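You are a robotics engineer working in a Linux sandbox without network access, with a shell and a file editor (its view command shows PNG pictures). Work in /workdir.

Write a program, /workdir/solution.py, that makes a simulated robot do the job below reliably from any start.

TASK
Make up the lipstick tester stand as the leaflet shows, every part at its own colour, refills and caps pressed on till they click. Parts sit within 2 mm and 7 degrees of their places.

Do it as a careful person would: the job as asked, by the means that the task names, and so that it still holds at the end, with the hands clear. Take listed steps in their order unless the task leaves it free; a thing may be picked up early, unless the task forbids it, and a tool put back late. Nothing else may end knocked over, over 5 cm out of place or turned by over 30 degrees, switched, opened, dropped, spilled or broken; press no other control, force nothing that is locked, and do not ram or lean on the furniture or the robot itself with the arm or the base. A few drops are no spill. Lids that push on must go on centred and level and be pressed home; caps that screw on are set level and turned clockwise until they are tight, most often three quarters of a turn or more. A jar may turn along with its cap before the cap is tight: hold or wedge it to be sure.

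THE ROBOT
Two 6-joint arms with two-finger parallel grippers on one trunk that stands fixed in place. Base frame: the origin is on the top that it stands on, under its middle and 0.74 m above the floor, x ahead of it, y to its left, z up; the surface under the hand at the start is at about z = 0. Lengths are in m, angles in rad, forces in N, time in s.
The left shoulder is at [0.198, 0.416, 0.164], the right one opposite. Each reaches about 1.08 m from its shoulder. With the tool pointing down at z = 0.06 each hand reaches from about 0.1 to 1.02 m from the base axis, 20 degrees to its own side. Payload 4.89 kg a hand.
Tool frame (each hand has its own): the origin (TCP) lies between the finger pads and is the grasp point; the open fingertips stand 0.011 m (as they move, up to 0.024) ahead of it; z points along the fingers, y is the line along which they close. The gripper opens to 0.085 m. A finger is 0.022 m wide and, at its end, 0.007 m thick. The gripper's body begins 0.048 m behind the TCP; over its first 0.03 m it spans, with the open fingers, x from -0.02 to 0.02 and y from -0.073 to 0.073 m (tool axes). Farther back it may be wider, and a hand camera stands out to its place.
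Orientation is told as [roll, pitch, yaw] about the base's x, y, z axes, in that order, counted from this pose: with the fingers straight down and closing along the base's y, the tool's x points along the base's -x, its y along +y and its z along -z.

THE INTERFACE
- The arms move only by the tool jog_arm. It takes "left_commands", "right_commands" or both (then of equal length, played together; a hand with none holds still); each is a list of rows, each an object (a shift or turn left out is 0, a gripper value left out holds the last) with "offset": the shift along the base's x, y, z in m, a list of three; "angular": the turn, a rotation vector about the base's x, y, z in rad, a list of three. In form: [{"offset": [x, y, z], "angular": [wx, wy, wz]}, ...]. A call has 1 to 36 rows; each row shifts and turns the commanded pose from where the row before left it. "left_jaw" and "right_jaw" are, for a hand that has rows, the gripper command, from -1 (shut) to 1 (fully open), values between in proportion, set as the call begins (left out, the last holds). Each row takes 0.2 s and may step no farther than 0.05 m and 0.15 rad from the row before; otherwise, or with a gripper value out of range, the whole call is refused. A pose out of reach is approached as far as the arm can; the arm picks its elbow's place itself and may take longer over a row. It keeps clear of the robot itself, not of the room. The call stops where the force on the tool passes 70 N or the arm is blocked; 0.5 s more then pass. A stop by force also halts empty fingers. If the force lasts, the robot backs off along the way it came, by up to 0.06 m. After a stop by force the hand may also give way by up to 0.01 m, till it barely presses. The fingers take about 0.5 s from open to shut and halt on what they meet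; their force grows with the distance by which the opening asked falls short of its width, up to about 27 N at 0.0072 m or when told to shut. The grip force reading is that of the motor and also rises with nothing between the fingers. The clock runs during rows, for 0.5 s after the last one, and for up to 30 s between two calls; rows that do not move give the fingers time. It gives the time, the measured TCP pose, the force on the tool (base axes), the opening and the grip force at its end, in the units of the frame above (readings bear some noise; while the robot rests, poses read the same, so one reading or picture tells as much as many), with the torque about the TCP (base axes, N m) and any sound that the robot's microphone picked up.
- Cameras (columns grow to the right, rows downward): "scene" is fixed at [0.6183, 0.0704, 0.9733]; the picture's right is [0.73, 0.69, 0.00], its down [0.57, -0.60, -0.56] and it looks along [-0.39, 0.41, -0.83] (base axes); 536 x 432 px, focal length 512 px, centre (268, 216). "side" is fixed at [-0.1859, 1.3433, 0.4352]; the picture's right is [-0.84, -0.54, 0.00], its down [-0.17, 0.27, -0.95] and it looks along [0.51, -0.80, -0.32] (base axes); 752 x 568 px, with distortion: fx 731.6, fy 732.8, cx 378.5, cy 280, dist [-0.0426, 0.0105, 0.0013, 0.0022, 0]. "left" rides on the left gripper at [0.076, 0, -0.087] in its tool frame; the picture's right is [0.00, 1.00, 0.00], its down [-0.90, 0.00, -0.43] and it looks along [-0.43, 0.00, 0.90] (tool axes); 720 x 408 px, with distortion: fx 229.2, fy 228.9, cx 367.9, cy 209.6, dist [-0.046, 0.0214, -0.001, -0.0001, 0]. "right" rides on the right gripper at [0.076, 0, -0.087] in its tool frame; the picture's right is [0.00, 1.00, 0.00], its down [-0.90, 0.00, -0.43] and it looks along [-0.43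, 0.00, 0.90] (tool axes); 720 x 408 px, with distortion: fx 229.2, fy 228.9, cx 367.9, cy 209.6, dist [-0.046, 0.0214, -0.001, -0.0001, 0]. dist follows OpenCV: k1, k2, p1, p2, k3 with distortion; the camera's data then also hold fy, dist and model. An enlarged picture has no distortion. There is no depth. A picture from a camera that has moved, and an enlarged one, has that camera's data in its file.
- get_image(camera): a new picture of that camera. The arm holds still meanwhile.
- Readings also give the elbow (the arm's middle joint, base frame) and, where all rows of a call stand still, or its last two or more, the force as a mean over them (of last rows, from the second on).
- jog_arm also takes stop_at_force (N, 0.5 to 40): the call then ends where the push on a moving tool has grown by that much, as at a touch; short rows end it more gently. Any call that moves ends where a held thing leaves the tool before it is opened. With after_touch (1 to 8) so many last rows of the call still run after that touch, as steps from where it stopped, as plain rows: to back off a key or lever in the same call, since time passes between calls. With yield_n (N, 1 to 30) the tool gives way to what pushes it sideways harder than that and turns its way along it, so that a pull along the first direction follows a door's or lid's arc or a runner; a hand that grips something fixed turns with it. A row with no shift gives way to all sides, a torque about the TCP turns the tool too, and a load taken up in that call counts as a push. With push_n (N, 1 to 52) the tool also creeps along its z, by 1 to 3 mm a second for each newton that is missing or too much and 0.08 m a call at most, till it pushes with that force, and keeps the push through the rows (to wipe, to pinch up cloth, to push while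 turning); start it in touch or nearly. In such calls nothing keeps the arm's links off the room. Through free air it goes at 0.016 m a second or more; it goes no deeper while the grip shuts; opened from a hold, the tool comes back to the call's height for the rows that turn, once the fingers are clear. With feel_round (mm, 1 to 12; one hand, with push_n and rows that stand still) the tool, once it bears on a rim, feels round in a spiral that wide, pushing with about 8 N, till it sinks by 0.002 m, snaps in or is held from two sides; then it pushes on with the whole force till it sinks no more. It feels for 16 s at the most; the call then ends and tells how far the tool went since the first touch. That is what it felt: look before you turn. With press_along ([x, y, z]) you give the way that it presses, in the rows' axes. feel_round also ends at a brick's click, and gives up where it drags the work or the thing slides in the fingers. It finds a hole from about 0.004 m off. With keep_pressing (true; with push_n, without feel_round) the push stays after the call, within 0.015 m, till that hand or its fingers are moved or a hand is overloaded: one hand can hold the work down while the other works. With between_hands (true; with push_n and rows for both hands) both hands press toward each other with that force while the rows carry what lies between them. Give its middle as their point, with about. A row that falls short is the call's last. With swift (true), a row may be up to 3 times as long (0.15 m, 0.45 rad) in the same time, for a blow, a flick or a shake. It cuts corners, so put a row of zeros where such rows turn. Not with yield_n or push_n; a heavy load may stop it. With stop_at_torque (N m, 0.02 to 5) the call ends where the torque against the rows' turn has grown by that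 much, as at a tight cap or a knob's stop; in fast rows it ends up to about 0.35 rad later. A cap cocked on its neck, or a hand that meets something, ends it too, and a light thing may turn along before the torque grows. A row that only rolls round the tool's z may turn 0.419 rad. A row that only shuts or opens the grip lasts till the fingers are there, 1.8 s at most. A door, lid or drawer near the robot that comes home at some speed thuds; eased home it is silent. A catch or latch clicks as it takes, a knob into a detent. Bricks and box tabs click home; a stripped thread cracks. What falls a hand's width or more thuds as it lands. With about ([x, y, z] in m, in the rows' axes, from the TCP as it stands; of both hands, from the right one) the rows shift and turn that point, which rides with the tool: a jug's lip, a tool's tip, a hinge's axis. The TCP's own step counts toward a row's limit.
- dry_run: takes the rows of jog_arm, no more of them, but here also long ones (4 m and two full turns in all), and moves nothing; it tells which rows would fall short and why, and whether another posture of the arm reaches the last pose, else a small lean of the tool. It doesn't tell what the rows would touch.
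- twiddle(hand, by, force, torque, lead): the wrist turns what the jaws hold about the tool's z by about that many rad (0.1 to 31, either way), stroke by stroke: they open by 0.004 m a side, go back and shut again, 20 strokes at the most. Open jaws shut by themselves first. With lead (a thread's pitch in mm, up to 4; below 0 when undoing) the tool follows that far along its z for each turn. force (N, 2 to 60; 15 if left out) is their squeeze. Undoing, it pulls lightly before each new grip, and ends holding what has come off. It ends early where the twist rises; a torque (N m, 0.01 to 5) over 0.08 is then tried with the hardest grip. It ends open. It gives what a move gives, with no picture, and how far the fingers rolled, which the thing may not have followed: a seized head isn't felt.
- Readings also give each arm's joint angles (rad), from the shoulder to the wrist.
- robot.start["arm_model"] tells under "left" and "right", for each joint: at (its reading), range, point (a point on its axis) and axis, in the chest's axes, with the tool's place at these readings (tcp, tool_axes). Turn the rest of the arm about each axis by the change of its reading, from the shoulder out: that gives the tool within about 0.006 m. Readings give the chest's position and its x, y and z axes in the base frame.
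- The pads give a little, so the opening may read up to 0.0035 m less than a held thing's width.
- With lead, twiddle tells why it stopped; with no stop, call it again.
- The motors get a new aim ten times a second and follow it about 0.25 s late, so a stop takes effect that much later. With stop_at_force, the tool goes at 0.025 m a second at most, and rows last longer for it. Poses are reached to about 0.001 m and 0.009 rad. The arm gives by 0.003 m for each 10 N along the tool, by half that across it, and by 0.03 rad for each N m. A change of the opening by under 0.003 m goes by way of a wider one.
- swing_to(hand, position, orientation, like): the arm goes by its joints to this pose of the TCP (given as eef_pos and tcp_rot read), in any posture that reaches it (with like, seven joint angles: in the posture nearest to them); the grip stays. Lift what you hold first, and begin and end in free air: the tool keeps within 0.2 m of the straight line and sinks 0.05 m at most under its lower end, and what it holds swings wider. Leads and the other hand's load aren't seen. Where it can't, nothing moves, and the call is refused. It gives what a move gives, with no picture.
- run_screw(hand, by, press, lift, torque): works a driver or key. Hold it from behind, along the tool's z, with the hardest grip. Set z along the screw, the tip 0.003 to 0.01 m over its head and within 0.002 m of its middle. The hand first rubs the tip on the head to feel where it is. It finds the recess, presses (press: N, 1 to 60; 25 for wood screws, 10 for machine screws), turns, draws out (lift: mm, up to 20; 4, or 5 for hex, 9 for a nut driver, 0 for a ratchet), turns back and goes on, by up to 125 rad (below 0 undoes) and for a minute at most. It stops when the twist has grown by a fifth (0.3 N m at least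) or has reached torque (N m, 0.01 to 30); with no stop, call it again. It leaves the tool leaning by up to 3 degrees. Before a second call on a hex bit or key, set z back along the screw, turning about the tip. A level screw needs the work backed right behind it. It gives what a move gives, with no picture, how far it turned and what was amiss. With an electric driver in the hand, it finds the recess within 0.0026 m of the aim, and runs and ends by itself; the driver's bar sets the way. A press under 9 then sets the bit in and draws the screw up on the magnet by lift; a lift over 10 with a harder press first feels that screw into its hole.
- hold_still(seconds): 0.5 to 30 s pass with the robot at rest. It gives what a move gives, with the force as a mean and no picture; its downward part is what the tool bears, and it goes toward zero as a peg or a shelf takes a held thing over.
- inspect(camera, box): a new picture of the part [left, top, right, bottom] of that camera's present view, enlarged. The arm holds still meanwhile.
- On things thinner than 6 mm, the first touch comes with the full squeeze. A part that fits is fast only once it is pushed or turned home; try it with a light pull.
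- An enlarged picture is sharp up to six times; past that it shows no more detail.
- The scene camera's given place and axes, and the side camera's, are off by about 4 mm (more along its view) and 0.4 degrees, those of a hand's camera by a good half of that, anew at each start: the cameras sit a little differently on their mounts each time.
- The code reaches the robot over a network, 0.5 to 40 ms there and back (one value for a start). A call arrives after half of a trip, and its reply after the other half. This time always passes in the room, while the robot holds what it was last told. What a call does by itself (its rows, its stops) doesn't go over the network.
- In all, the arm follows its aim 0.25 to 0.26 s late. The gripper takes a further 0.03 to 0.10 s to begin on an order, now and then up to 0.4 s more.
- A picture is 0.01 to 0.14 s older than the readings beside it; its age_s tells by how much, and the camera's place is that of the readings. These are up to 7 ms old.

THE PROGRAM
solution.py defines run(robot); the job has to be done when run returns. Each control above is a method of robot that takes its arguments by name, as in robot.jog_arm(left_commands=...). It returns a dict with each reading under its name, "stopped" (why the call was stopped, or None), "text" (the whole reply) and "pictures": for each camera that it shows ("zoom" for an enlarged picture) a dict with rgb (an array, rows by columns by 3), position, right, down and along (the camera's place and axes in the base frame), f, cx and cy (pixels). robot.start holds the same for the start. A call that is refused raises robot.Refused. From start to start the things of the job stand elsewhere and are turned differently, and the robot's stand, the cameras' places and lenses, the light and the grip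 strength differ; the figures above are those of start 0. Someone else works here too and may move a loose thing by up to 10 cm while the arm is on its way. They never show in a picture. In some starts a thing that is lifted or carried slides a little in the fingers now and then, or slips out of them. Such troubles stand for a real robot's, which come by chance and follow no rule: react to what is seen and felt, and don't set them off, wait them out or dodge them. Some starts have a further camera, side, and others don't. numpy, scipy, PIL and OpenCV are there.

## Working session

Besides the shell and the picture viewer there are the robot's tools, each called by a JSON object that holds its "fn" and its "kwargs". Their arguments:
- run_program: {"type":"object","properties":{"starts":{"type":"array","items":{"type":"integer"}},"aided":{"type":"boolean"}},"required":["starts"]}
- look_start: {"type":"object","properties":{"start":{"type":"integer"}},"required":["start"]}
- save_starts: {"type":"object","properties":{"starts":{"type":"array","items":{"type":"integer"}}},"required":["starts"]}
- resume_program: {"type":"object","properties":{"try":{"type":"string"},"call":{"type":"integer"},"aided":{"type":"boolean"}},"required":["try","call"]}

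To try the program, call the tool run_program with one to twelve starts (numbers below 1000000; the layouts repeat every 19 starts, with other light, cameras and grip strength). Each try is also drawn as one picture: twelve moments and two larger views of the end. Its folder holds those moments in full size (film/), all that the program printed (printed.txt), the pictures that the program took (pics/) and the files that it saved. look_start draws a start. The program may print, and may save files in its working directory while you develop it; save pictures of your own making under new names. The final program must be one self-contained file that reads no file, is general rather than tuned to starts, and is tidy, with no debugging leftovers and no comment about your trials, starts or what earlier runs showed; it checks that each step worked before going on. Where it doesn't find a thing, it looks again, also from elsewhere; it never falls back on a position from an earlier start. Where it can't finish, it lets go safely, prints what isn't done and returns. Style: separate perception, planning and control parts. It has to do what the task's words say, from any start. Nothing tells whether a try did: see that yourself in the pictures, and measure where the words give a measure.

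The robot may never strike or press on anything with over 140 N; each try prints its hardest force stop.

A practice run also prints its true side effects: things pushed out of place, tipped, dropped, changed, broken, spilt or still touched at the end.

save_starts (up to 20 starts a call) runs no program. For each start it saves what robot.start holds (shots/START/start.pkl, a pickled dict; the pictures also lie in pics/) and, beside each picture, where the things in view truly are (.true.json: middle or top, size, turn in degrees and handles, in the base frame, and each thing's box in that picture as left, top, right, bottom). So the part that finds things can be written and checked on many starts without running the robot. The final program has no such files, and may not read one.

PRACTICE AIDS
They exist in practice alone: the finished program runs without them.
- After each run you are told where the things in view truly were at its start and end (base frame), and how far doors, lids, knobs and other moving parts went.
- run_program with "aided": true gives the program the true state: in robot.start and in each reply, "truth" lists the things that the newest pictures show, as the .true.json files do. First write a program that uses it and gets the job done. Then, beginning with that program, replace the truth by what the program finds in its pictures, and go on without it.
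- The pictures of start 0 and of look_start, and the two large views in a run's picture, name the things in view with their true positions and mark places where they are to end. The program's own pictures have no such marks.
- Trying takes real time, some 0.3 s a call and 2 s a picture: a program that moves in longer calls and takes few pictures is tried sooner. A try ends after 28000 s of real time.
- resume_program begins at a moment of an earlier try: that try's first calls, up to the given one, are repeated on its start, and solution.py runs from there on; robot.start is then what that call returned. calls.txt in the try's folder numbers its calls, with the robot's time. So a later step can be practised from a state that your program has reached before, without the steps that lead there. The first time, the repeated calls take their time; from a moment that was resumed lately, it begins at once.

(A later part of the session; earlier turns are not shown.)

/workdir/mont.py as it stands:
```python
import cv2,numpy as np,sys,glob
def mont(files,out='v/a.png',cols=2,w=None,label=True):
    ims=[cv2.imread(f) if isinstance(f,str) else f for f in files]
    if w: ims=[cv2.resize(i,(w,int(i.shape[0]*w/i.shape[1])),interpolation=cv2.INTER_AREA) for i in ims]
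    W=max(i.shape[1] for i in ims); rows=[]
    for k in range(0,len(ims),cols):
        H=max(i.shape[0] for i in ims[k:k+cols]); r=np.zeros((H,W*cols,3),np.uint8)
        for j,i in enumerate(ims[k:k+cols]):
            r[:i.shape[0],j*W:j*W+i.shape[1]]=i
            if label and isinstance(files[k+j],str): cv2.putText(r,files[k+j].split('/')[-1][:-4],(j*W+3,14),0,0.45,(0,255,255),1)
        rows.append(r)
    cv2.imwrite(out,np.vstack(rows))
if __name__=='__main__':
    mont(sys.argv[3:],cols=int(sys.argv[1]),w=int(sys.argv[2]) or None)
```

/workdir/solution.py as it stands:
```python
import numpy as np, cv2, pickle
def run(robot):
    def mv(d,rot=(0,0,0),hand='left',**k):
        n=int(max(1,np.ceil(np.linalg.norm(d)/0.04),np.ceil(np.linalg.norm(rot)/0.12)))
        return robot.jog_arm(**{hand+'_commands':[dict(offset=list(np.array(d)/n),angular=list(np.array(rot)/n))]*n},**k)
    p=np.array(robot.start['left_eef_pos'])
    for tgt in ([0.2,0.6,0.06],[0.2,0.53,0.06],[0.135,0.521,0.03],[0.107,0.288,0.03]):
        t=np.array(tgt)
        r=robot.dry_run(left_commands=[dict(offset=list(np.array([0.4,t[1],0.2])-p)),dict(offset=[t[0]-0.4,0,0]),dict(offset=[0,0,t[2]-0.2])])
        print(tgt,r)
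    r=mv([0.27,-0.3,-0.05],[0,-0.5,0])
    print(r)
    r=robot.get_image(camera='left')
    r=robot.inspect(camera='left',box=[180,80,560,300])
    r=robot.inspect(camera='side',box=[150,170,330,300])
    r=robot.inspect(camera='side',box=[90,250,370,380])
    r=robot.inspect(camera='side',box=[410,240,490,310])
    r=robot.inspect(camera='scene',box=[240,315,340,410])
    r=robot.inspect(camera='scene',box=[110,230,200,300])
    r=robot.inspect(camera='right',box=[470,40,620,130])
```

View /workdir/v/a.png

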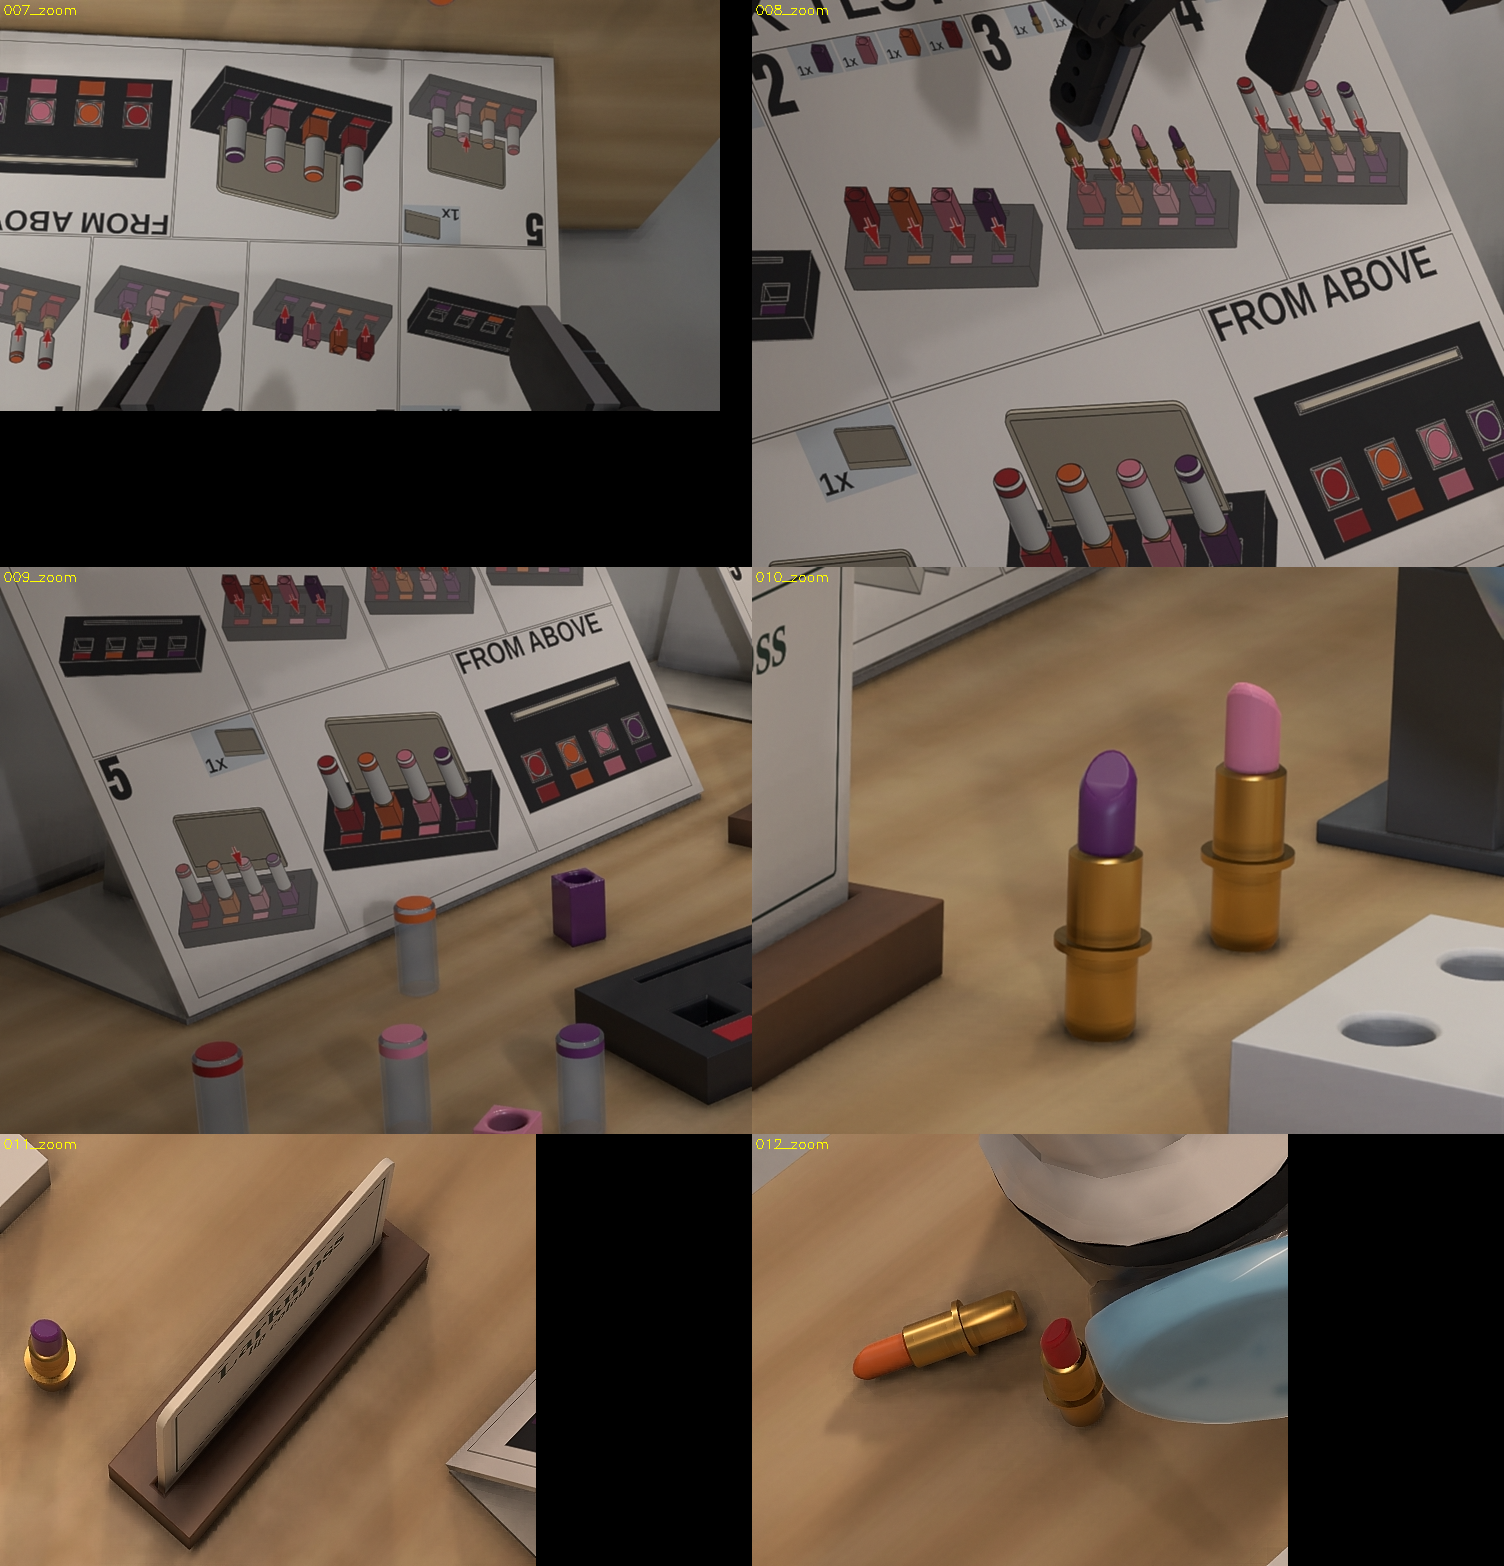

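```bash
cd /workdir; cat > kin0.py <<'E'
import numpy as np
from scipy.spatial.transform import Rotation as Rot
DOWN=np.diag([-1.,1,-1])
Z=np.array([0,0,1.])
def rv(v): return Rot.from_rotvec(v).as_matrix()
def unit(v): return v/np.linalg.norm(v,axis=-1,keepdims=True)
def wrap(a): return (a+np.pi)%(2*np.pi)-np.pi
def tool_R(rpy): return Rot.from_euler('xyz',rpy).as_matrix()@DOWN
class Arm:
    def __init__(s,hand,start):
        m=start['arm_model'][hand]; s.hand=hand
        k=[0,1,3,4,5,6]
        P=np.array(m['point'])[k]+np.array(start['chest position']); A=np.array(m['axis'])[k]
        s.lim=np.array(m['range'])[k]; s.s=np.sign(A[0,2]); s.base=P[0]
        l=s.s*A[1]
        s.sh=(P[1]-P[0])@l; s.fo=(P[2]-P[0])@l; s.wo=(P[4]-P[0])@l
        flat=lambda v: np.linalg.norm(v-(v@l)*l)
        s.l1=flat(P[2]-P[1]); s.l2=flat(P[3]-P[2])
        tcp=np.array(m['tcp'])+np.array(start['chest position']); tz=np.array(m['tool_axes'])[2]
        s.l3=abs((tcp-P[4])@A[4]); s.l4=(tcp-P[4])@tz
    def ik(s,p,R,flip=1):
        tz=R[...,2]; c=p-s.l4*tz-s.base
        r=np.hypot(c[...,0],c[...,1])
        with np.errstate(invalid='ignore'):
            ph=np.arctan2(c[...,1],c[...,0])-s.s*np.arcsin(s.wo/r)
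            u=np.stack([np.cos(ph),np.sin(ph),0*ph],-1); n=np.stack([-np.sin(ph),np.cos(ph),0*ph],-1)
            e=flip*unit(np.cross(tz,n))
            w=c-s.l3*e; d=(w*u).sum(-1); h=w[...,2]
            q3=np.arccos((d*d+h*h-s.l1**2-s.l2**2)/(2*s.l1*s.l2))
        q2=np.arctan2(d,h)-np.arctan2(s.l2*np.sin(q3),s.l1+s.l2*np.cos(q3))
        a=np.arctan2(-e[...,2],(e*u).sum(-1))
        q4=wrap(q2+q3-a-1.8)+1.8
        dn=np.cross(n,e)
        q5=np.pi/2+np.arctan2(s.s*-(tz*n).sum(-1)*1,(tz*dn).sum(-1))
        q5=wrap(q5)
        x=-R[...,0]; side=np.cross(e,tz)
        q6=s.s*-np.arctan2((x*side).sum(-1),(x*e).sum(-1))
        return np.stack([s.s*wrap(ph),q2,q3,q4,q5,q6],-1)
if __name__=='__main__':
    import pickle
    st=pickle.load(open('shots/0/start.pkl','rb'))
    L=Arm('left',st);Rr=Arm('right',st); print(vars(L),vars(Rr))
    np.set_printoptions(precision=3,suppress=True)
    print(L.ik(np.array([0.4767, 0.6201, 0.2481]),tool_R([0.002, -0.497, -0.002])),[-0.965, -0.302, 2.234, 2.232, 1.168, -0.906])
    print(L.ik(np.array([0.3578, 0.6189, 0.297]),tool_R([-0.003, -0.497, 0.001])),[-1.349, -0.648, 2.231, 1.7, 1.086, -1.319])
    print(Rr.ik(np.array(st['right_eef_pos']),tool_R(st['right_tcp_rot'])),st['right_joint angles'])
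    # generic POE check
    for arm in (L,Rr):
        m=st['arm_model'][arm.hand]
        for t in range(4):
            q=np.array(m['at'])+np.random.uniform(-.6,.6,7); q[2]=0
            if t>1: q[5]-=np.pi
            p=np.array(m['tcp']);R=np.array(m['tool_axes']).T
            for j in (6,5,4,3,1,0):
                Q=rv(np.array(m['axis'][j])*(q[j]-m['at'][j])); p=Q@(p-m['point'][j])+m['point'][j]; R=Q@R
            print(q[[0,1,3,4,5,6]],arm.ik(p+st['chest position'],R,1 if t<2 else -1))
E
python3 kin0.py
```

```text
{'hand': 'left', 'lim': array([[-2.96706,  2.96706],
       [-1.65806,  1.95477],
       [ 0.03491,  2.86234],
       [-1.15192,  4.76475],
       [-2.96706,  2.96706],
       [-3.05433,  3.05433]]), 's': np.float64(-1.0), 'base': array([0.0599, 0.42  , 0.164 ]), 'sh': np.float64(0.137944), 'fo': np.float64(0.0070111200000000035), 'wo': np.float64(0.13403280000000006), 'l1': np.float64(0.42505068172149757), 'l2': np.float64(0.39196703898736435), 'l3': np.float64(0.09992972), 'l4': np.float64(0.24209999999999998)} {'hand': 'right', 'lim': array([[-2.96706,  2.96706],
       [-1.65806,  1.95477],
       [ 0.03491,  2.86234],
       [-1.15192,  4.76475],
       [-2.96706,  2.96706],
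       [-3.05433,  3.05433]]), 's': np.float64(1.0), 'base': array([ 0.0599, -0.42  ,  0.164 ]), 'sh': np.float64(0.13804108999999998), 'fo': np.float64(0.006973849999999953), 'wo': np.float64(0.13403404), 'l1': np.float64(0.4250498740588656), 'l2': np.float64(0.3920765857667356), 'l3': np.float64(0.09998709000000001), 'l4': np.float64(0.24206134)}
[-0.965 -0.302  2.234  2.232  1.169 -0.905] [-0.965, -0.302, 2.234, 2.232, 1.168, -0.906]
[-1.349 -0.647  2.231  1.699  1.086 -1.32 ] [-1.349, -0.648, 2.231, 1.7, 1.086, -1.319]
[0.6   0.259 1.514 1.775 1.572 0.6  ] [0.6, 0.26, 0.0, 1.513, 1.775, 1.571, 0.6]
[-1.255  0.529  2.016  1.684  1.383 -1.397] [-1.255  0.529  2.015  1.684  1.383 -1.397]
[-1.133  0.461  2.121  1.997  0.986 -1.163] [-1.133  0.461  2.121  1.997  0.986 -1.163]
[-1.531  0.239  1.16   2.101 -1.515 -1.414] [-1.531  0.239  1.16   2.101 -1.515 -1.414]
[-1.644 -0.399  1.939  1.545 -1.221 -1.384] [-1.644 -0.399  1.939  1.545 -1.22  -1.385]
[1.199 0.811 1.314 1.215 1.916 0.632] [1.199 0.811 1.314 1.215 1.916 0.632]
[0.695 0.622 1.553 1.896 1.636 0.752] [0.694 0.622 1.554 1.896 1.636 0.752]
[ 0.346  0.572  1.151  1.819 -1.893  1.123] [ 0.346  0.571  1.151  1.819 -1.892  1.123]
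[ 0.677 -0.334  1.534  1.771 -1.234  0.964] [ 0.678 -0.334  1.534  1.771 -1.234  0.964]
```

```bash
cd /workdir; cat > exp_head.py <<'E'
import cv2,pickle,re
class Bot:
    def __init__(s,robot):
        s.r=robot; s.last=robot.start; s.arm={h:Arm(h,robot.start) for h in ('left','right')}
        s.cmd={h:s.pose(h) for h in ('left','right')}; s.pics=[]
    def pose(s,h): return np.array(s.last[h+'_eef_pos']),tool_R(s.last[h+'_tcp_rot'])
    def go(s,h,p,R=None,step=0.04,**k):
        p0,R0=s.cmd[h]; R=R0 if R is None else R; p=np.array(p,float)
        d=p-p0; w=Rot.from_matrix(R@R0.T).as_rotvec()
        n=int(min(36,max(1,np.ceil(np.linalg.norm(d)/step),np.ceil(np.linalg.norm(w)/0.13))))
        s.last=s.r.jog_arm(**{h+'_commands':[dict(offset=list(d/n),angular=list(w/n))]*n},**k)
        s.cmd[h]=(p,R) if not s.last['stopped'] else s.pose(h)
        return s.last
    def shot(s,h,box=None,tag=''):
        r=s.r.get_image(camera=h) if box is None else s.r.inspect(camera=h,box=[int(b) for b in box])
        p=dict(r['pictures'][h if box is None else 'zoom']); p['tag']=tag; p['hand']=h
        if h in s.cmd: p['tool']=s.pose(h)
        s.pics.append(p); return p
    def say(s,h,t=''):
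        L=s.last
        print(t,L['time'],L[h+'_eef_pos'],L[h+'_tcp_rot'],'F',L[h+'_force'],'T',L[h+'_torque'],'w',L[h+'_gripper_width'],L[h+'_gripper_force'],L['stopped'],{k:v for k,v in L.items() if not re.match('left_|right_|chest|left joints|right joints|time|text|pictures|stopped|truth',k)})
def yawR(a): return rv(Z*a)@DOWN
E
cat > e1.py <<'E'
def run(robot):
    b=Bot(robot); rng=np.random.default_rng(0); L=b.arm['left']
    b.go('left',[0.42,0.6,0.25],DOWN)
    p0,R0=b.pose('left'); out=[]
    for i in range(260):
        az=rng.uniform(-1.2,1.9); rad=np.array([np.cos(az),np.sin(az),0])
        z=rng.choice([0.03,0.06,0.1,0.16]); yaw=rng.uniform(-2.6,2.6)+az
        tilt=rng.choice([0,0,0.3,0.6,0.9]); ta=az+rng.uniform(-.8,.8)
        T=rv(tilt*np.array([-np.sin(ta),np.cos(ta),0]))
        base=np.array([0.06,0.42,0])
        a=base+0.38*rad+Z*0.25
        rows=[dict(offset=list((a-p0)),angular=[0,0,float(yaw)])]
        mid=base+0.4*np.array([np.cos((az+.46)/2),np.sin((az+.46)/2),0])+Z*.25
        rows=[dict(offset=list(mid-p0),angular=[0,0,float(yaw)/2]),dict(offset=list(a-mid),angular=[0,0,float(yaw)/2]),
              dict(offset=[0,0,z-0.25],angular=list(Rot.from_matrix(T).as_rotvec())),dict(offset=list(-0.3*rad))]
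        r=robot.dry_run(left_commands=rows)
        out.append(dict(end=base+0.08*rad+Z*z,rad=rad,R=T@rv(Z*yaw)@R0,text=r['text']))
    pickle.dump(out,open('dry.pkl','wb'))
    c=np.array([0.293,0.58,0.026])
    for yaw,tilt,z in [(-0.26,0,0.13),(1.3,0,0.13),(2.2,0,0.13),(-1.8,0,0.13),(-0.26,0.43,0.13),(-0.26,0,0.08),(1.3,0.43,0.13)]:
        R=rv(Z*yaw)@rv(np.array([0,tilt,0]))@DOWN
        p=c+Z*(z-0.026); 
        if tilt: p=p-R[:,0]*0.076*0.7
        b.go('left',p,R); b.say('left')
        b.shot('left'); b.shot('left',[188,10,548,214+20])
    pickle.dump(b.pics,open('pics.pkl','wb'))
E
sed '/__main__/,$d' kin0.py > kin_core.py; cat kin_core.py exp_head.py e1.py > solution.py
```

```text
(no output)
```

{"fn": "run_program", "kwargs": {"starts": [0], "aided": true}}

```text
start 0: the program ran to its end; ended at 27 s after 282 calls; force stops 0; side effects: none; picture: runs/005_start0/film.png
truly, at the start (base frame, m): black tester stand middle [0.293, 0.58, 0.013], turned -105.0 degrees; red lipstick case middle [0.135, 0.521, 0.018], turned 45.0 degrees; orange lipstick case middle [0.313, 0.858, 0.018], turned 140.0 degrees; pink lipstick case middle [0.297, 0.797, 0.018], turned -73.0 degrees; purple lipstick case middle [0.44, 0.567, 0.018], turned -23.0 degrees; cream header sign middle [0.434, 0.323, 0.055], turned -88.0 degrees; red lipstick refill middle [0.107, 0.288, 0.031], turned -58.0 degrees; red-topped cap middle [0.427, 0.835, 0.024], turned 105.0 degrees; orange lipstick refill middle [0.051, 0.268, 0.009], turned -17.0 degrees; orange-topped cap middle [0.47, 0.665, 0.024], turned 40.0 degrees; pink lipstick refill middle [0.368, 0.187, 0.031], turned 2.0 degrees; pink-topped cap middle [0.371, 0.779, 0.024], turned 117.0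 degrees; purple lipstick refill middle [0.368, 0.258, 0.031], turned -164.0 degrees; purple-topped cap middle [0.306, 0.736, 0.024], turned 80.0 degrees; spray pump middle [0.355, 0.08, 0.057], turned -90.0 degrees; leaflet middle [0.639, -0.025, 0.133], turned -90.0 degrees
truly, at the end (base frame, m): black tester stand middle [0.293, 0.58, 0.013], turned -105.0 degrees; red lipstick case middle [0.135, 0.521, 0.018], turned 45.0 degrees; orange lipstick case middle [0.313, 0.858, 0.018], turned 140.0 degrees; pink lipstick case middle [0.297, 0.797, 0.018], turned -73.0 degrees; purple lipstick case middle [0.44, 0.567, 0.018], turned -23.0 degrees; cream header sign middle [0.434, 0.323, 0.055], turned -88.0 degrees; red lipstick refill middle [0.107, 0.288, 0.031], turned -58.0 degrees; red-topped cap middle [0.427, 0.835, 0.024], turned 105.0 degrees; orange lipstick refill middle [0.051, 0.268, 0.009], turned -17.0 degrees; orange-topped cap middle [0.47, 0.665, 0.024], turned 40.0 degrees; pink lipstick refill middle [0.368, 0.187, 0.031], turned 2.0 degrees; pink-topped cap middle [0.371, 0.779, 0.024], turned 117.0 degrees; purple lipstick refill middle [0.368, 0.258, 0.031], turned -164.0 degrees; purple-topped cap middle [0.306, 0.736, 0.024], turned 80.0 degrees; spray pump middle [0.355, 0.08, 0.057], turned -90.0 degrees; leaflet middle [0.639, -0.025, 0.133], turned -90.0 degrees
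 14.2 [0.2928, 0.5814, 0.1298] [0.0, -0.004, -0.26] F [-0.1, -0.4, -0.5] T [0.03, 0.0, 0.02] w 0.0851 0.0 None {}
 17.3 [0.2924, 0.5805, 0.1297] [0.0, 0.002, 1.304] F [0.1, -0.1, -0.4] T [0.02, -0.02, -0.02] w 0.0851 0.0 None {}
 19.3 [0.2924, 0.5806, 0.1295] [0.0, 0.002, 2.203] F [-0.4, 0.5, 0.8] T [0.01, 0.0, 0.01] w 0.0851 0.2 None {}
 23.2 [0.2917, 0.5817, 0.129] [0.003, 0.002, -2.116] F [0.4, -1.0, 0.2] T [0.0, -0.01, 0.01] w 0.0851 0.1 None {'left hand out of reach, approached as far as the arm can': 'row 16 (row 16: joint 6 at its end (1 is at the shoulder); short by 0.001 m and 0.07 rad)'}
 24.1 [0.2917, 0.5817, 0.129] [0.003, 0.0, -2.119] F [-0.4, -0.5, 0.0] T [-0.03, 0.0, 0.01] w 0.0851 0.0 None {'left hand out of reach, approached as far as the arm can': 'row 1 (row 1: joint 6 at its end (1 is at the shoulder); short by 0.005 m and 0.122 rad)'}
 25.5 [0.2448, 0.594, 0.1014] [0.422, 0.124, -2.087] F [0.7, 0.4, -0.1] T [-0.01, -0.01, 0.01] w 0.0851 0.0 None {}
 27.4 [0.247, 0.6109, 0.1114] [0.298, 0.003, -1.548] F [-0.1, -0.4, -0.4] T [0.0, -0.03, -0.02] w 0.0851 0.1 None {'left hand out of reach, approached as far as the arm can': 'row 6 (row 6: joint 6 at its end (1 is at the shoulder); short by 0.004 m and 0.122 rad)'}
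```

```bash
cd /workdir; ls runs/005_start0; python3 - <<'E'
import pickle,re,collections
D=pickle.load(open('runs/005_start0/dry.pkl','rb'))
c=collections.Counter(re.sub(r'-?[\d.]+','N',d['text'].split(';')[0]) for d in D)
for k,v in c.most_common(): print(v,k)
E
ls runs/005_start0/pics | grep png | tr '\n' ' '; python3 mont.py 2 0 $(ls runs/005_start0/pics/*.png | grep -v 000_ | head -6)
```

```text
calls.txt
dry.pkl
film
film.png
pics
pics.pkl
printed.txt
solution.py
238 left hand would fall short: row N (row N: the arm would meet the robot's body
17 left hand would fall short: row N, N (row N: the arm would meet the other arm
5 left hand would fall short: row N (row N: joint N at its end (N is at the shoulder)
000_left.png 000_right.png 000_scene.png 000_side.png 265_left.png 266_zoom.png 269_left.png 270_zoom.png 272_left.png 273_zoom.png 276_left.png 277_zoom.png 279_left.png 280_zoom.png 282_left.png 283_zoom.png 285_left.png 286_zoom.png 
```

View /workdir/v/a.png

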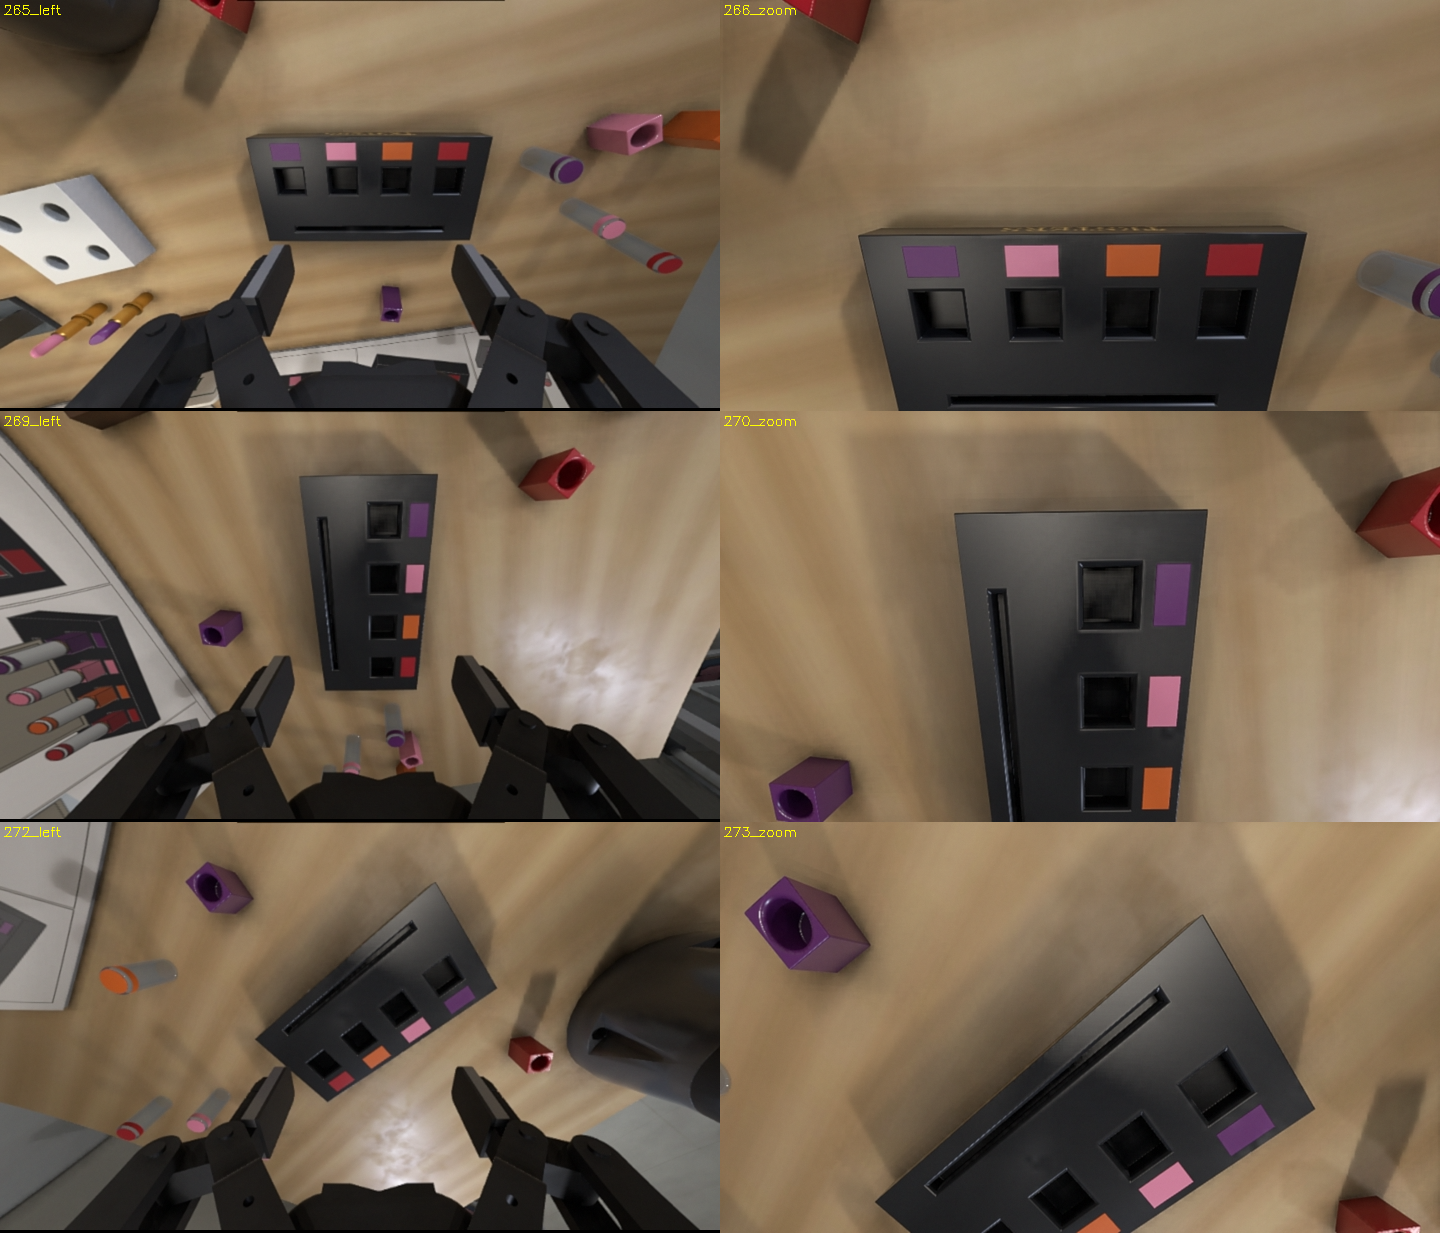

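```bash
cd /workdir; cat > geo1.py <<'E'
import pickle,numpy as np,cv2
from kin_core import *
from scipy.optimize import least_squares
np.set_printoptions(precision=4,suppress=True,linewidth=160)
P=pickle.load(open('runs/005_start0/pics.pkl','rb'))
def proj(p,X,cal=np.zeros(6)):
    R=np.array([p['right'],p['down'],p['along']]).T
    U,_,V=np.linalg.svd(R);R=U@V
    t=p['position']+R@cal[:3]; R=R@rv(cal[3:])
    c=(X-t)@R; x=c[...,0]/c[...,2]; y=c[...,1]/c[...,2]
    if 'dist' in p:
        k1,k2,p1,p2,k3=p['dist']; r2=x*x+y*y; g=1+k1*r2+k2*r2*r2+k3*r2**3
        x,y=x*g+2*p1*x*y+p2*(r2+2*x*x),y*g+p1*(r2+2*y*y)+2*p2*x*y
    return np.stack([p['f']*x+p['cx'],p.get('fy',p['f'])*y+p['cy']],-1)
def ortho(p,pose,cal,z=0.026,res=0.0002,ext=(0.11,0.06),off=0):
    xs=np.arange(-ext[0],ext[0],res)+res/2;ys=-(np.arange(-ext[1],ext[1],res)+res/2)
    X,Y=np.meshgrid(xs,ys); Q=np.stack([X,Y,0*X+z],-1)@rv(Z*pose[2]).T+[pose[0],pose[1],0]
    uv=proj(p,Q,cal).astype('f4')-off
    return cv2.remap(p['rgb'],uv[...,0],uv[...,1],cv2.INTER_CUBIC),X,Y
if __name__=='__main__':
    pose=np.array([0.293,0.58,np.radians(-105)]); obs=[]
    for i,p in enumerate(P):
        o,X,Y=ortho(p,pose,np.zeros(6)); f=o.astype(float); ch=f.max(-1)-f.min(-1)
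        for k,cx in enumerate([-0.0675,-0.0225,0.0225,0.0675]):
            w=(abs(X-cx)<0.02)&(Y<-0.022)&(Y>-0.0475)
            core=(abs(X-cx)<0.006)&(abs(Y+0.038)<0.003)
            if f[w].sum(-1).min()<3: continue
            c=np.median(f[core],0); a=np.clip(ch/(c.max()-c.min()),0,1)
            if c.max()-c.min()<25: continue
            m=(a>0.5)&w
            loc=np.array([X[m].mean(),Y[m].mean(),0.026]); 
            print(i,k,loc,np.sqrt(12*X[m].var()),np.sqrt(12*Y[m].var()))
            obs.append((i,k,proj(p,rv(Z*pose[2])@loc+[pose[0],pose[1],0])))
    pickle.dump(obs,open('obs.pkl','wb'))
E
python3 geo1.py | head -50
```

```text
0 1 [-0.0262 -0.0391  0.026 ] 0.02431911235364647 0.014400348337052556
0 2 [ 0.0202 -0.0387  0.026 ] 0.024578166884670023 0.014497800253178731
1 1 [-0.0267 -0.0392  0.026 ] 0.024403221242721946 0.014375724573318042
2 2 [ 0.0224 -0.0406  0.026 ] 0.024350254601673216 0.014001297095552966
2 3 [ 0.0685 -0.0405  0.026 ] 0.02412527027351965 0.014111097246128645
4 0 [-0.0685 -0.0401  0.026 ] 0.024210770578800146 0.014346662349518282
4 2 [ 0.024  -0.0395  0.026 ] 0.02434621476109852 0.014608184872344237
4 3 [ 0.0701 -0.0392  0.026 ] 0.02418204256293127 0.014250673673201987
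6 0 [-0.0706 -0.0367  0.026 ] 0.024169189918735023 0.014326905493934398
6 1 [-0.0244 -0.0364  0.026 ] 0.024251877235993948 0.014451485129460708
6 2 [ 0.0217 -0.0361  0.026 ] 0.02441315588808673 0.014580549223458668
6 3 [ 0.068  -0.0362  0.026 ] 0.025001627714844706 0.01605890437519504
7 0 [-0.0706 -0.0367  0.026 ] 0.024347318886439963 0.01429910972191962
7 1 [-0.0244 -0.0363  0.026 ] 0.02432175397812039 0.014388729634798593
8 0 [-0.0706 -0.0369  0.026 ] 0.024213260344461585 0.014356454768958395
8 1 [-0.0244 -0.0365  0.026 ] 0.024200668767338663 0.014467660292792821
8 2 [ 0.0218 -0.0362  0.026 ] 0.024507935730242885 0.014628543657477377
8 3 [ 0.0681 -0.0363  0.026 ] 0.025063792444975398 0.01600179990894906
9 0 [-0.0705 -0.0368  0.026 ] 0.024179770892414548 0.014363703875813932
9 1 [-0.0243 -0.0364  0.026 ] 0.02437328282777851 0.014379261290151372
10 0 [-0.0702 -0.0363  0.026 ] 0.024259777694087374 0.014396289128374432
10 1 [-0.0238 -0.036   0.026 ] 0.024234073941020704 0.014315880144902798
10 2 [ 0.0227 -0.0355  0.026 ] 0.024732168019177523 0.01449544449542962
10 3 [ 0.0688 -0.0351  0.026 ] 0.024711667209965683 0.014506707235123397
11 0 [-0.07   -0.0364  0.026 ] 0.024312943884376298 0.01431028432805874
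11 1 [-0.0236 -0.036   0.026 ] 0.02436089503494715 0.014353884027839194
12 0 [-0.0718 -0.0365  0.026 ] 0.02423668967330687 0.01445096647438591
12 1 [-0.0255 -0.0362  0.026 ] 0.024472727378365925 0.014513160675959237
12 2 [ 0.0209 -0.0358  0.026 ] 0.024608936304149998 0.014592260658982411
12 3 [ 0.0669 -0.0355  0.026 ] 0.02430698863884863 0.014565614694036355
13 0 [-0.0718 -0.0363  0.026 ] 0.024345893916524676 0.014413594874758877
13 1 [-0.0255 -0.036   0.026 ] 0.024394392707179628 0.014384890284398396
```

```bash
cd /workdir; cat > col1.py <<'E'
import pickle,re,numpy as np
from kin_core import *
np.set_printoptions(precision=3,suppress=True,linewidth=160)
st=pickle.load(open('shots/0/start.pkl','rb'));L=Arm('left',st)
D=pickle.load(open('runs/005_start0/dry.pkl','rb'))
def segd(a,b,c,d):
    t=np.linspace(0,1,40)[:,None]; P=a+t*(b-a);Q=c+t*(d-c)
    return np.linalg.norm(P[:,None]-Q[None],axis=-1).min()
def caps(s,p,R):
    q=s.ik(p,R); ph=s.s*q[0]; u=np.array([np.cos(ph),np.sin(ph),0]); l=s.s*np.array([-np.sin(ph),np.cos(ph),0]); b=s.base
    d2=np.cos(q[1])*Z+np.sin(q[1])*u; d3=np.cos(q[1]+q[2])*Z+np.sin(q[1]+q[2])*u
    sh=b+0.138*l; el=b+0.007*l+0.425*d2; w1=el+0.392*d3; w2=w1+0.127*l; c=p-0.242*R[:,2]; e=(c-w2)/0.1
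    T=lambda v:p+R@np.array(v)
    A=dict(base=(b-0.164*Z,b-0.1*Z,0.076),col=(b-0.1*Z,b+0.02*Z,0.06),sh=(sh-0.1*l,sh+0.02*l,0.06),up=(sh,sh+0.4*d2,0.05))
    B=dict(fore=(el+0.2*d3,el+0.39*d3,0.038),w1=(w1-0.02*l,w1+0.12*l,0.04),w2=(w2-0.02*e,w2+0.1*e,0.04),w3=(c-0.02*R[:,2],c+0.1*R[:,2],0.04),
      body=(T([0,0,-0.14]),T([0,0,-0.085]),0.042),cam=(T([0.08,0,-0.1]),T([0.08,0,-0.1]),0.025),
      f1=(T([0,0.055,-0.05]),T([0,0.047,0.0]),0.015),f2=(T([0,-0.055,-0.05]),T([0,-0.047,0.0]),0.015))
    return q,sorted((segd(*a[:2],*v[:2])-a[2]-v[2],k,j) for k,a in A.items() for j,v in B.items())
import collections
res=collections.defaultdict(list)
for d in D:
    m=re.search(r"row 4 \(row 4: the arm would meet the robot's body; short by ([\d.]+) m and ([\d.]+)",d['text'])
    if not m: 
        if 'other' in d['text']: print('other',d['end']+0.3*d['rad'],d['text'][25:110]) 
        continue
    p=d['end']+float(m[1])*d['rad']; q,c=caps(L,p,d['R'])
    res[c[0][1:]].append(c[0][0])
for k,v in res.items(): print(k,len(v),np.percentile(v,[0,10,50,90,100]))
E
python3 col1.py
```

```text
other [0.33  0.152 0.1  ] t: row 3, 4 (row 3: the arm would meet the other arm; short by 0.055 m and 0.227 rad;
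other [0.284 0.113 0.06 ] t: row 3, 4 (row 3: the arm would meet the other arm; short by 0.036 m and 0.175 rad;
other [0.313 0.136 0.03 ] t: row 3, 4 (row 3: the arm would meet the other arm; short by 0.051 m and 0.14 rad; 
other [0.214 0.072 0.03 ] t: row 3, 4 (row 3: the arm would meet the other arm; short by 0.095 m and 0.384 rad;
other [0.341 0.164 0.1  ] t: row 3, 4 (row 3: the arm would meet the other arm; short by 0.049 m and 0.297 rad;
other [0.279 0.11  0.06 ] t: row 3, 4 (row 3: the arm would meet the other arm; short by 0.082 m and 0.262 rad;
other [0.366 0.195 0.06 ] t: row 3, 4 (row 3: the arm would meet the other arm; short by 0.091 m and 0.436 rad;
other [0.266 0.101 0.1  ] t: row 3, 4 (row 3: the arm would meet the other arm; short by 0.035 m and 0.227 rad;
other [0.319 0.142 0.06 ] t: row 3, 4 (row 3: the arm would meet the other arm; short by 0.089 m and 0.419 rad;
other [0.379 0.214 0.06 ] t: row 3, 4 (row 3: the arm would meet the other arm; short by 0.078 m and 0.367 rad;
other [0.308 0.132 0.06 ] t: row 3, 4 (row 3: the arm would meet the other arm; short by 0.077 m and 0.244 rad;
other [0.321 0.144 0.16 ] t: row 3, 4 (row 3: the arm would meet the other arm; short by 0.027 m and 0.192 rad;
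other [0.36  0.187 0.16 ] t: row 3, 4 (row 3: the arm would meet the other arm; short by 0.015 m and 0.105 rad;
other [0.246 0.089 0.1  ] t: row 3, 4 (row 3: the arm would meet the other arm; short by 0.065 m and 0.384 rad;
other [0.384 0.221 0.06 ] t: row 3, 4 (row 3: the arm would meet the other arm; short by 0.053 m and 0.175 rad;
other [0.319 0.142 0.06 ] t: row 3, 4 (row 3: the arm would meet the other arm; short by 0.053 m and 0.175 rad;
other [0.212 0.072 0.1  ] t: row 3, 4 (row 3: the arm would meet the other arm; short by 0.033 m and 0.209 rad;
('base', 'f1') 19 [0.004 0.013 0.021 0.027 0.028]
('col', 'f1') 8 [0.015 0.017 0.02  0.023 0.024]
('sh', 'cam') 55 [0.001 0.006 0.018 0.024 0.034]
('base', 'f2') 24 [-0.004  0.014  0.023  0.033  0.036]
('up', 'w2') 32 [0.032 0.032 0.033 0.038 0.039]
('sh', 'f1') 36 [0.002 0.012 0.031 0.036 0.041]
('sh', 'f2') 46 [0.003 0.013 0.025 0.036 0.038]
('col', 'w1') 11 [0.036 0.037 0.038 0.038 0.038]
('col', 'f2') 6 [0.017 0.018 0.019 0.02  0.02 ]
('sh', 'body') 1 [0.041 0.041 0.041 0.041 0.041]
```

```bash
cd /workdir; cat > geo2.py <<'E'
from geo1 import *
obs=[o for o in pickle.load(open('obs.pkl','rb')) if not (o[0] in (6,8) and o[1]==3)]
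def res(v):
    r=[]
    for i,k,uv in obs:
        X=rv(Z*v[2])@np.array([(k-1.5)*v[9],-0.038,0.026+v[10]])+[v[0],v[1],0]
        r.append((proj(P[i],X,v[3:9])-uv-v[11:13])/P[i]['f']*190)
    return np.concatenate(r+[v[3:9]*10,[(v[9]-0.046)*1e4]])
s=least_squares(res,[0.293,0.58,np.radians(-105),0,0,0,0,0,0,0.046,0,0,0],x_scale=0.001,loss='soft_l1',f_scale=0.1)
print(s.x); r=res(s.x)[:-7].reshape(-1,2)
for o,e in zip(obs,r): print(o[:2],e.round(2),end=';')
ims=[]
for i in (1,3,7,10):
    o,X,Y=ortho(P[i],s.x[:3],s.x[3:9],res=0.00015)
    o=(255*(o/255.)**0.55).astype('u1')[...,::-1].copy()
    for x in np.arange(-100,101,10):
        for y in np.arange(-50,51,10): cv2.circle(o,(int((x/1000+0.11)/0.00015),int((0.06-y/1000)/0.00015)),1,(0,255,0),-1)
    ims.append(o)
cv2.imwrite('v/a.png',np.vstack([ims[0],ims[2]]))
E
python3 geo2.py
```

```text
[ 0.293   0.5816 -1.8286 -0.0019 -0.0007 -0.0003 -0.0091 -0.0029  0.0018  0.046   0.0013  0.3061 -0.1251]
(0, 1) [ 0.4 -0.1];(0, 2) [ 0.56 -0.22];(1, 1) [ 0.04 -0.12];(2, 2) [0.07 0.16];(2, 3) [-0.05 -0.06];(4, 0) [-0.05 -0.39];(4, 2) [-0.23 -0.05];(4, 3) [-0.04 -0.06];(6, 0) [-0.1   0.15];(6, 1) [-0.03  0.13];(6, 2) [-0.   -0.04];(7, 0) [-0.03  0.09];(7, 1) [-0.    0.06];(8, 0) [0.05 0.08];(8, 1) [0.06 0.07];(8, 2) [ 0.03 -0.09];(9, 0) [ 0.01 -0.01];(9, 1) [ 0.01 -0.  ];(10, 0) [-0.05 -0.1 ];(10, 1) [-0.01 -0.03];(10, 2) [-0.08 -0.07];(10, 3) [-0.08  0.02];(11, 0) [-0.  -0.4];(11, 1) [ 0.02 -0.25];(12, 0) [0.11 0.29];(12, 1) [0.05 0.26];(12, 2) [0.01 0.07];(12, 3) [0.02 0.03];(13, 0) [-0.01  0.23];(13, 1) [-0.06  0.24];
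```

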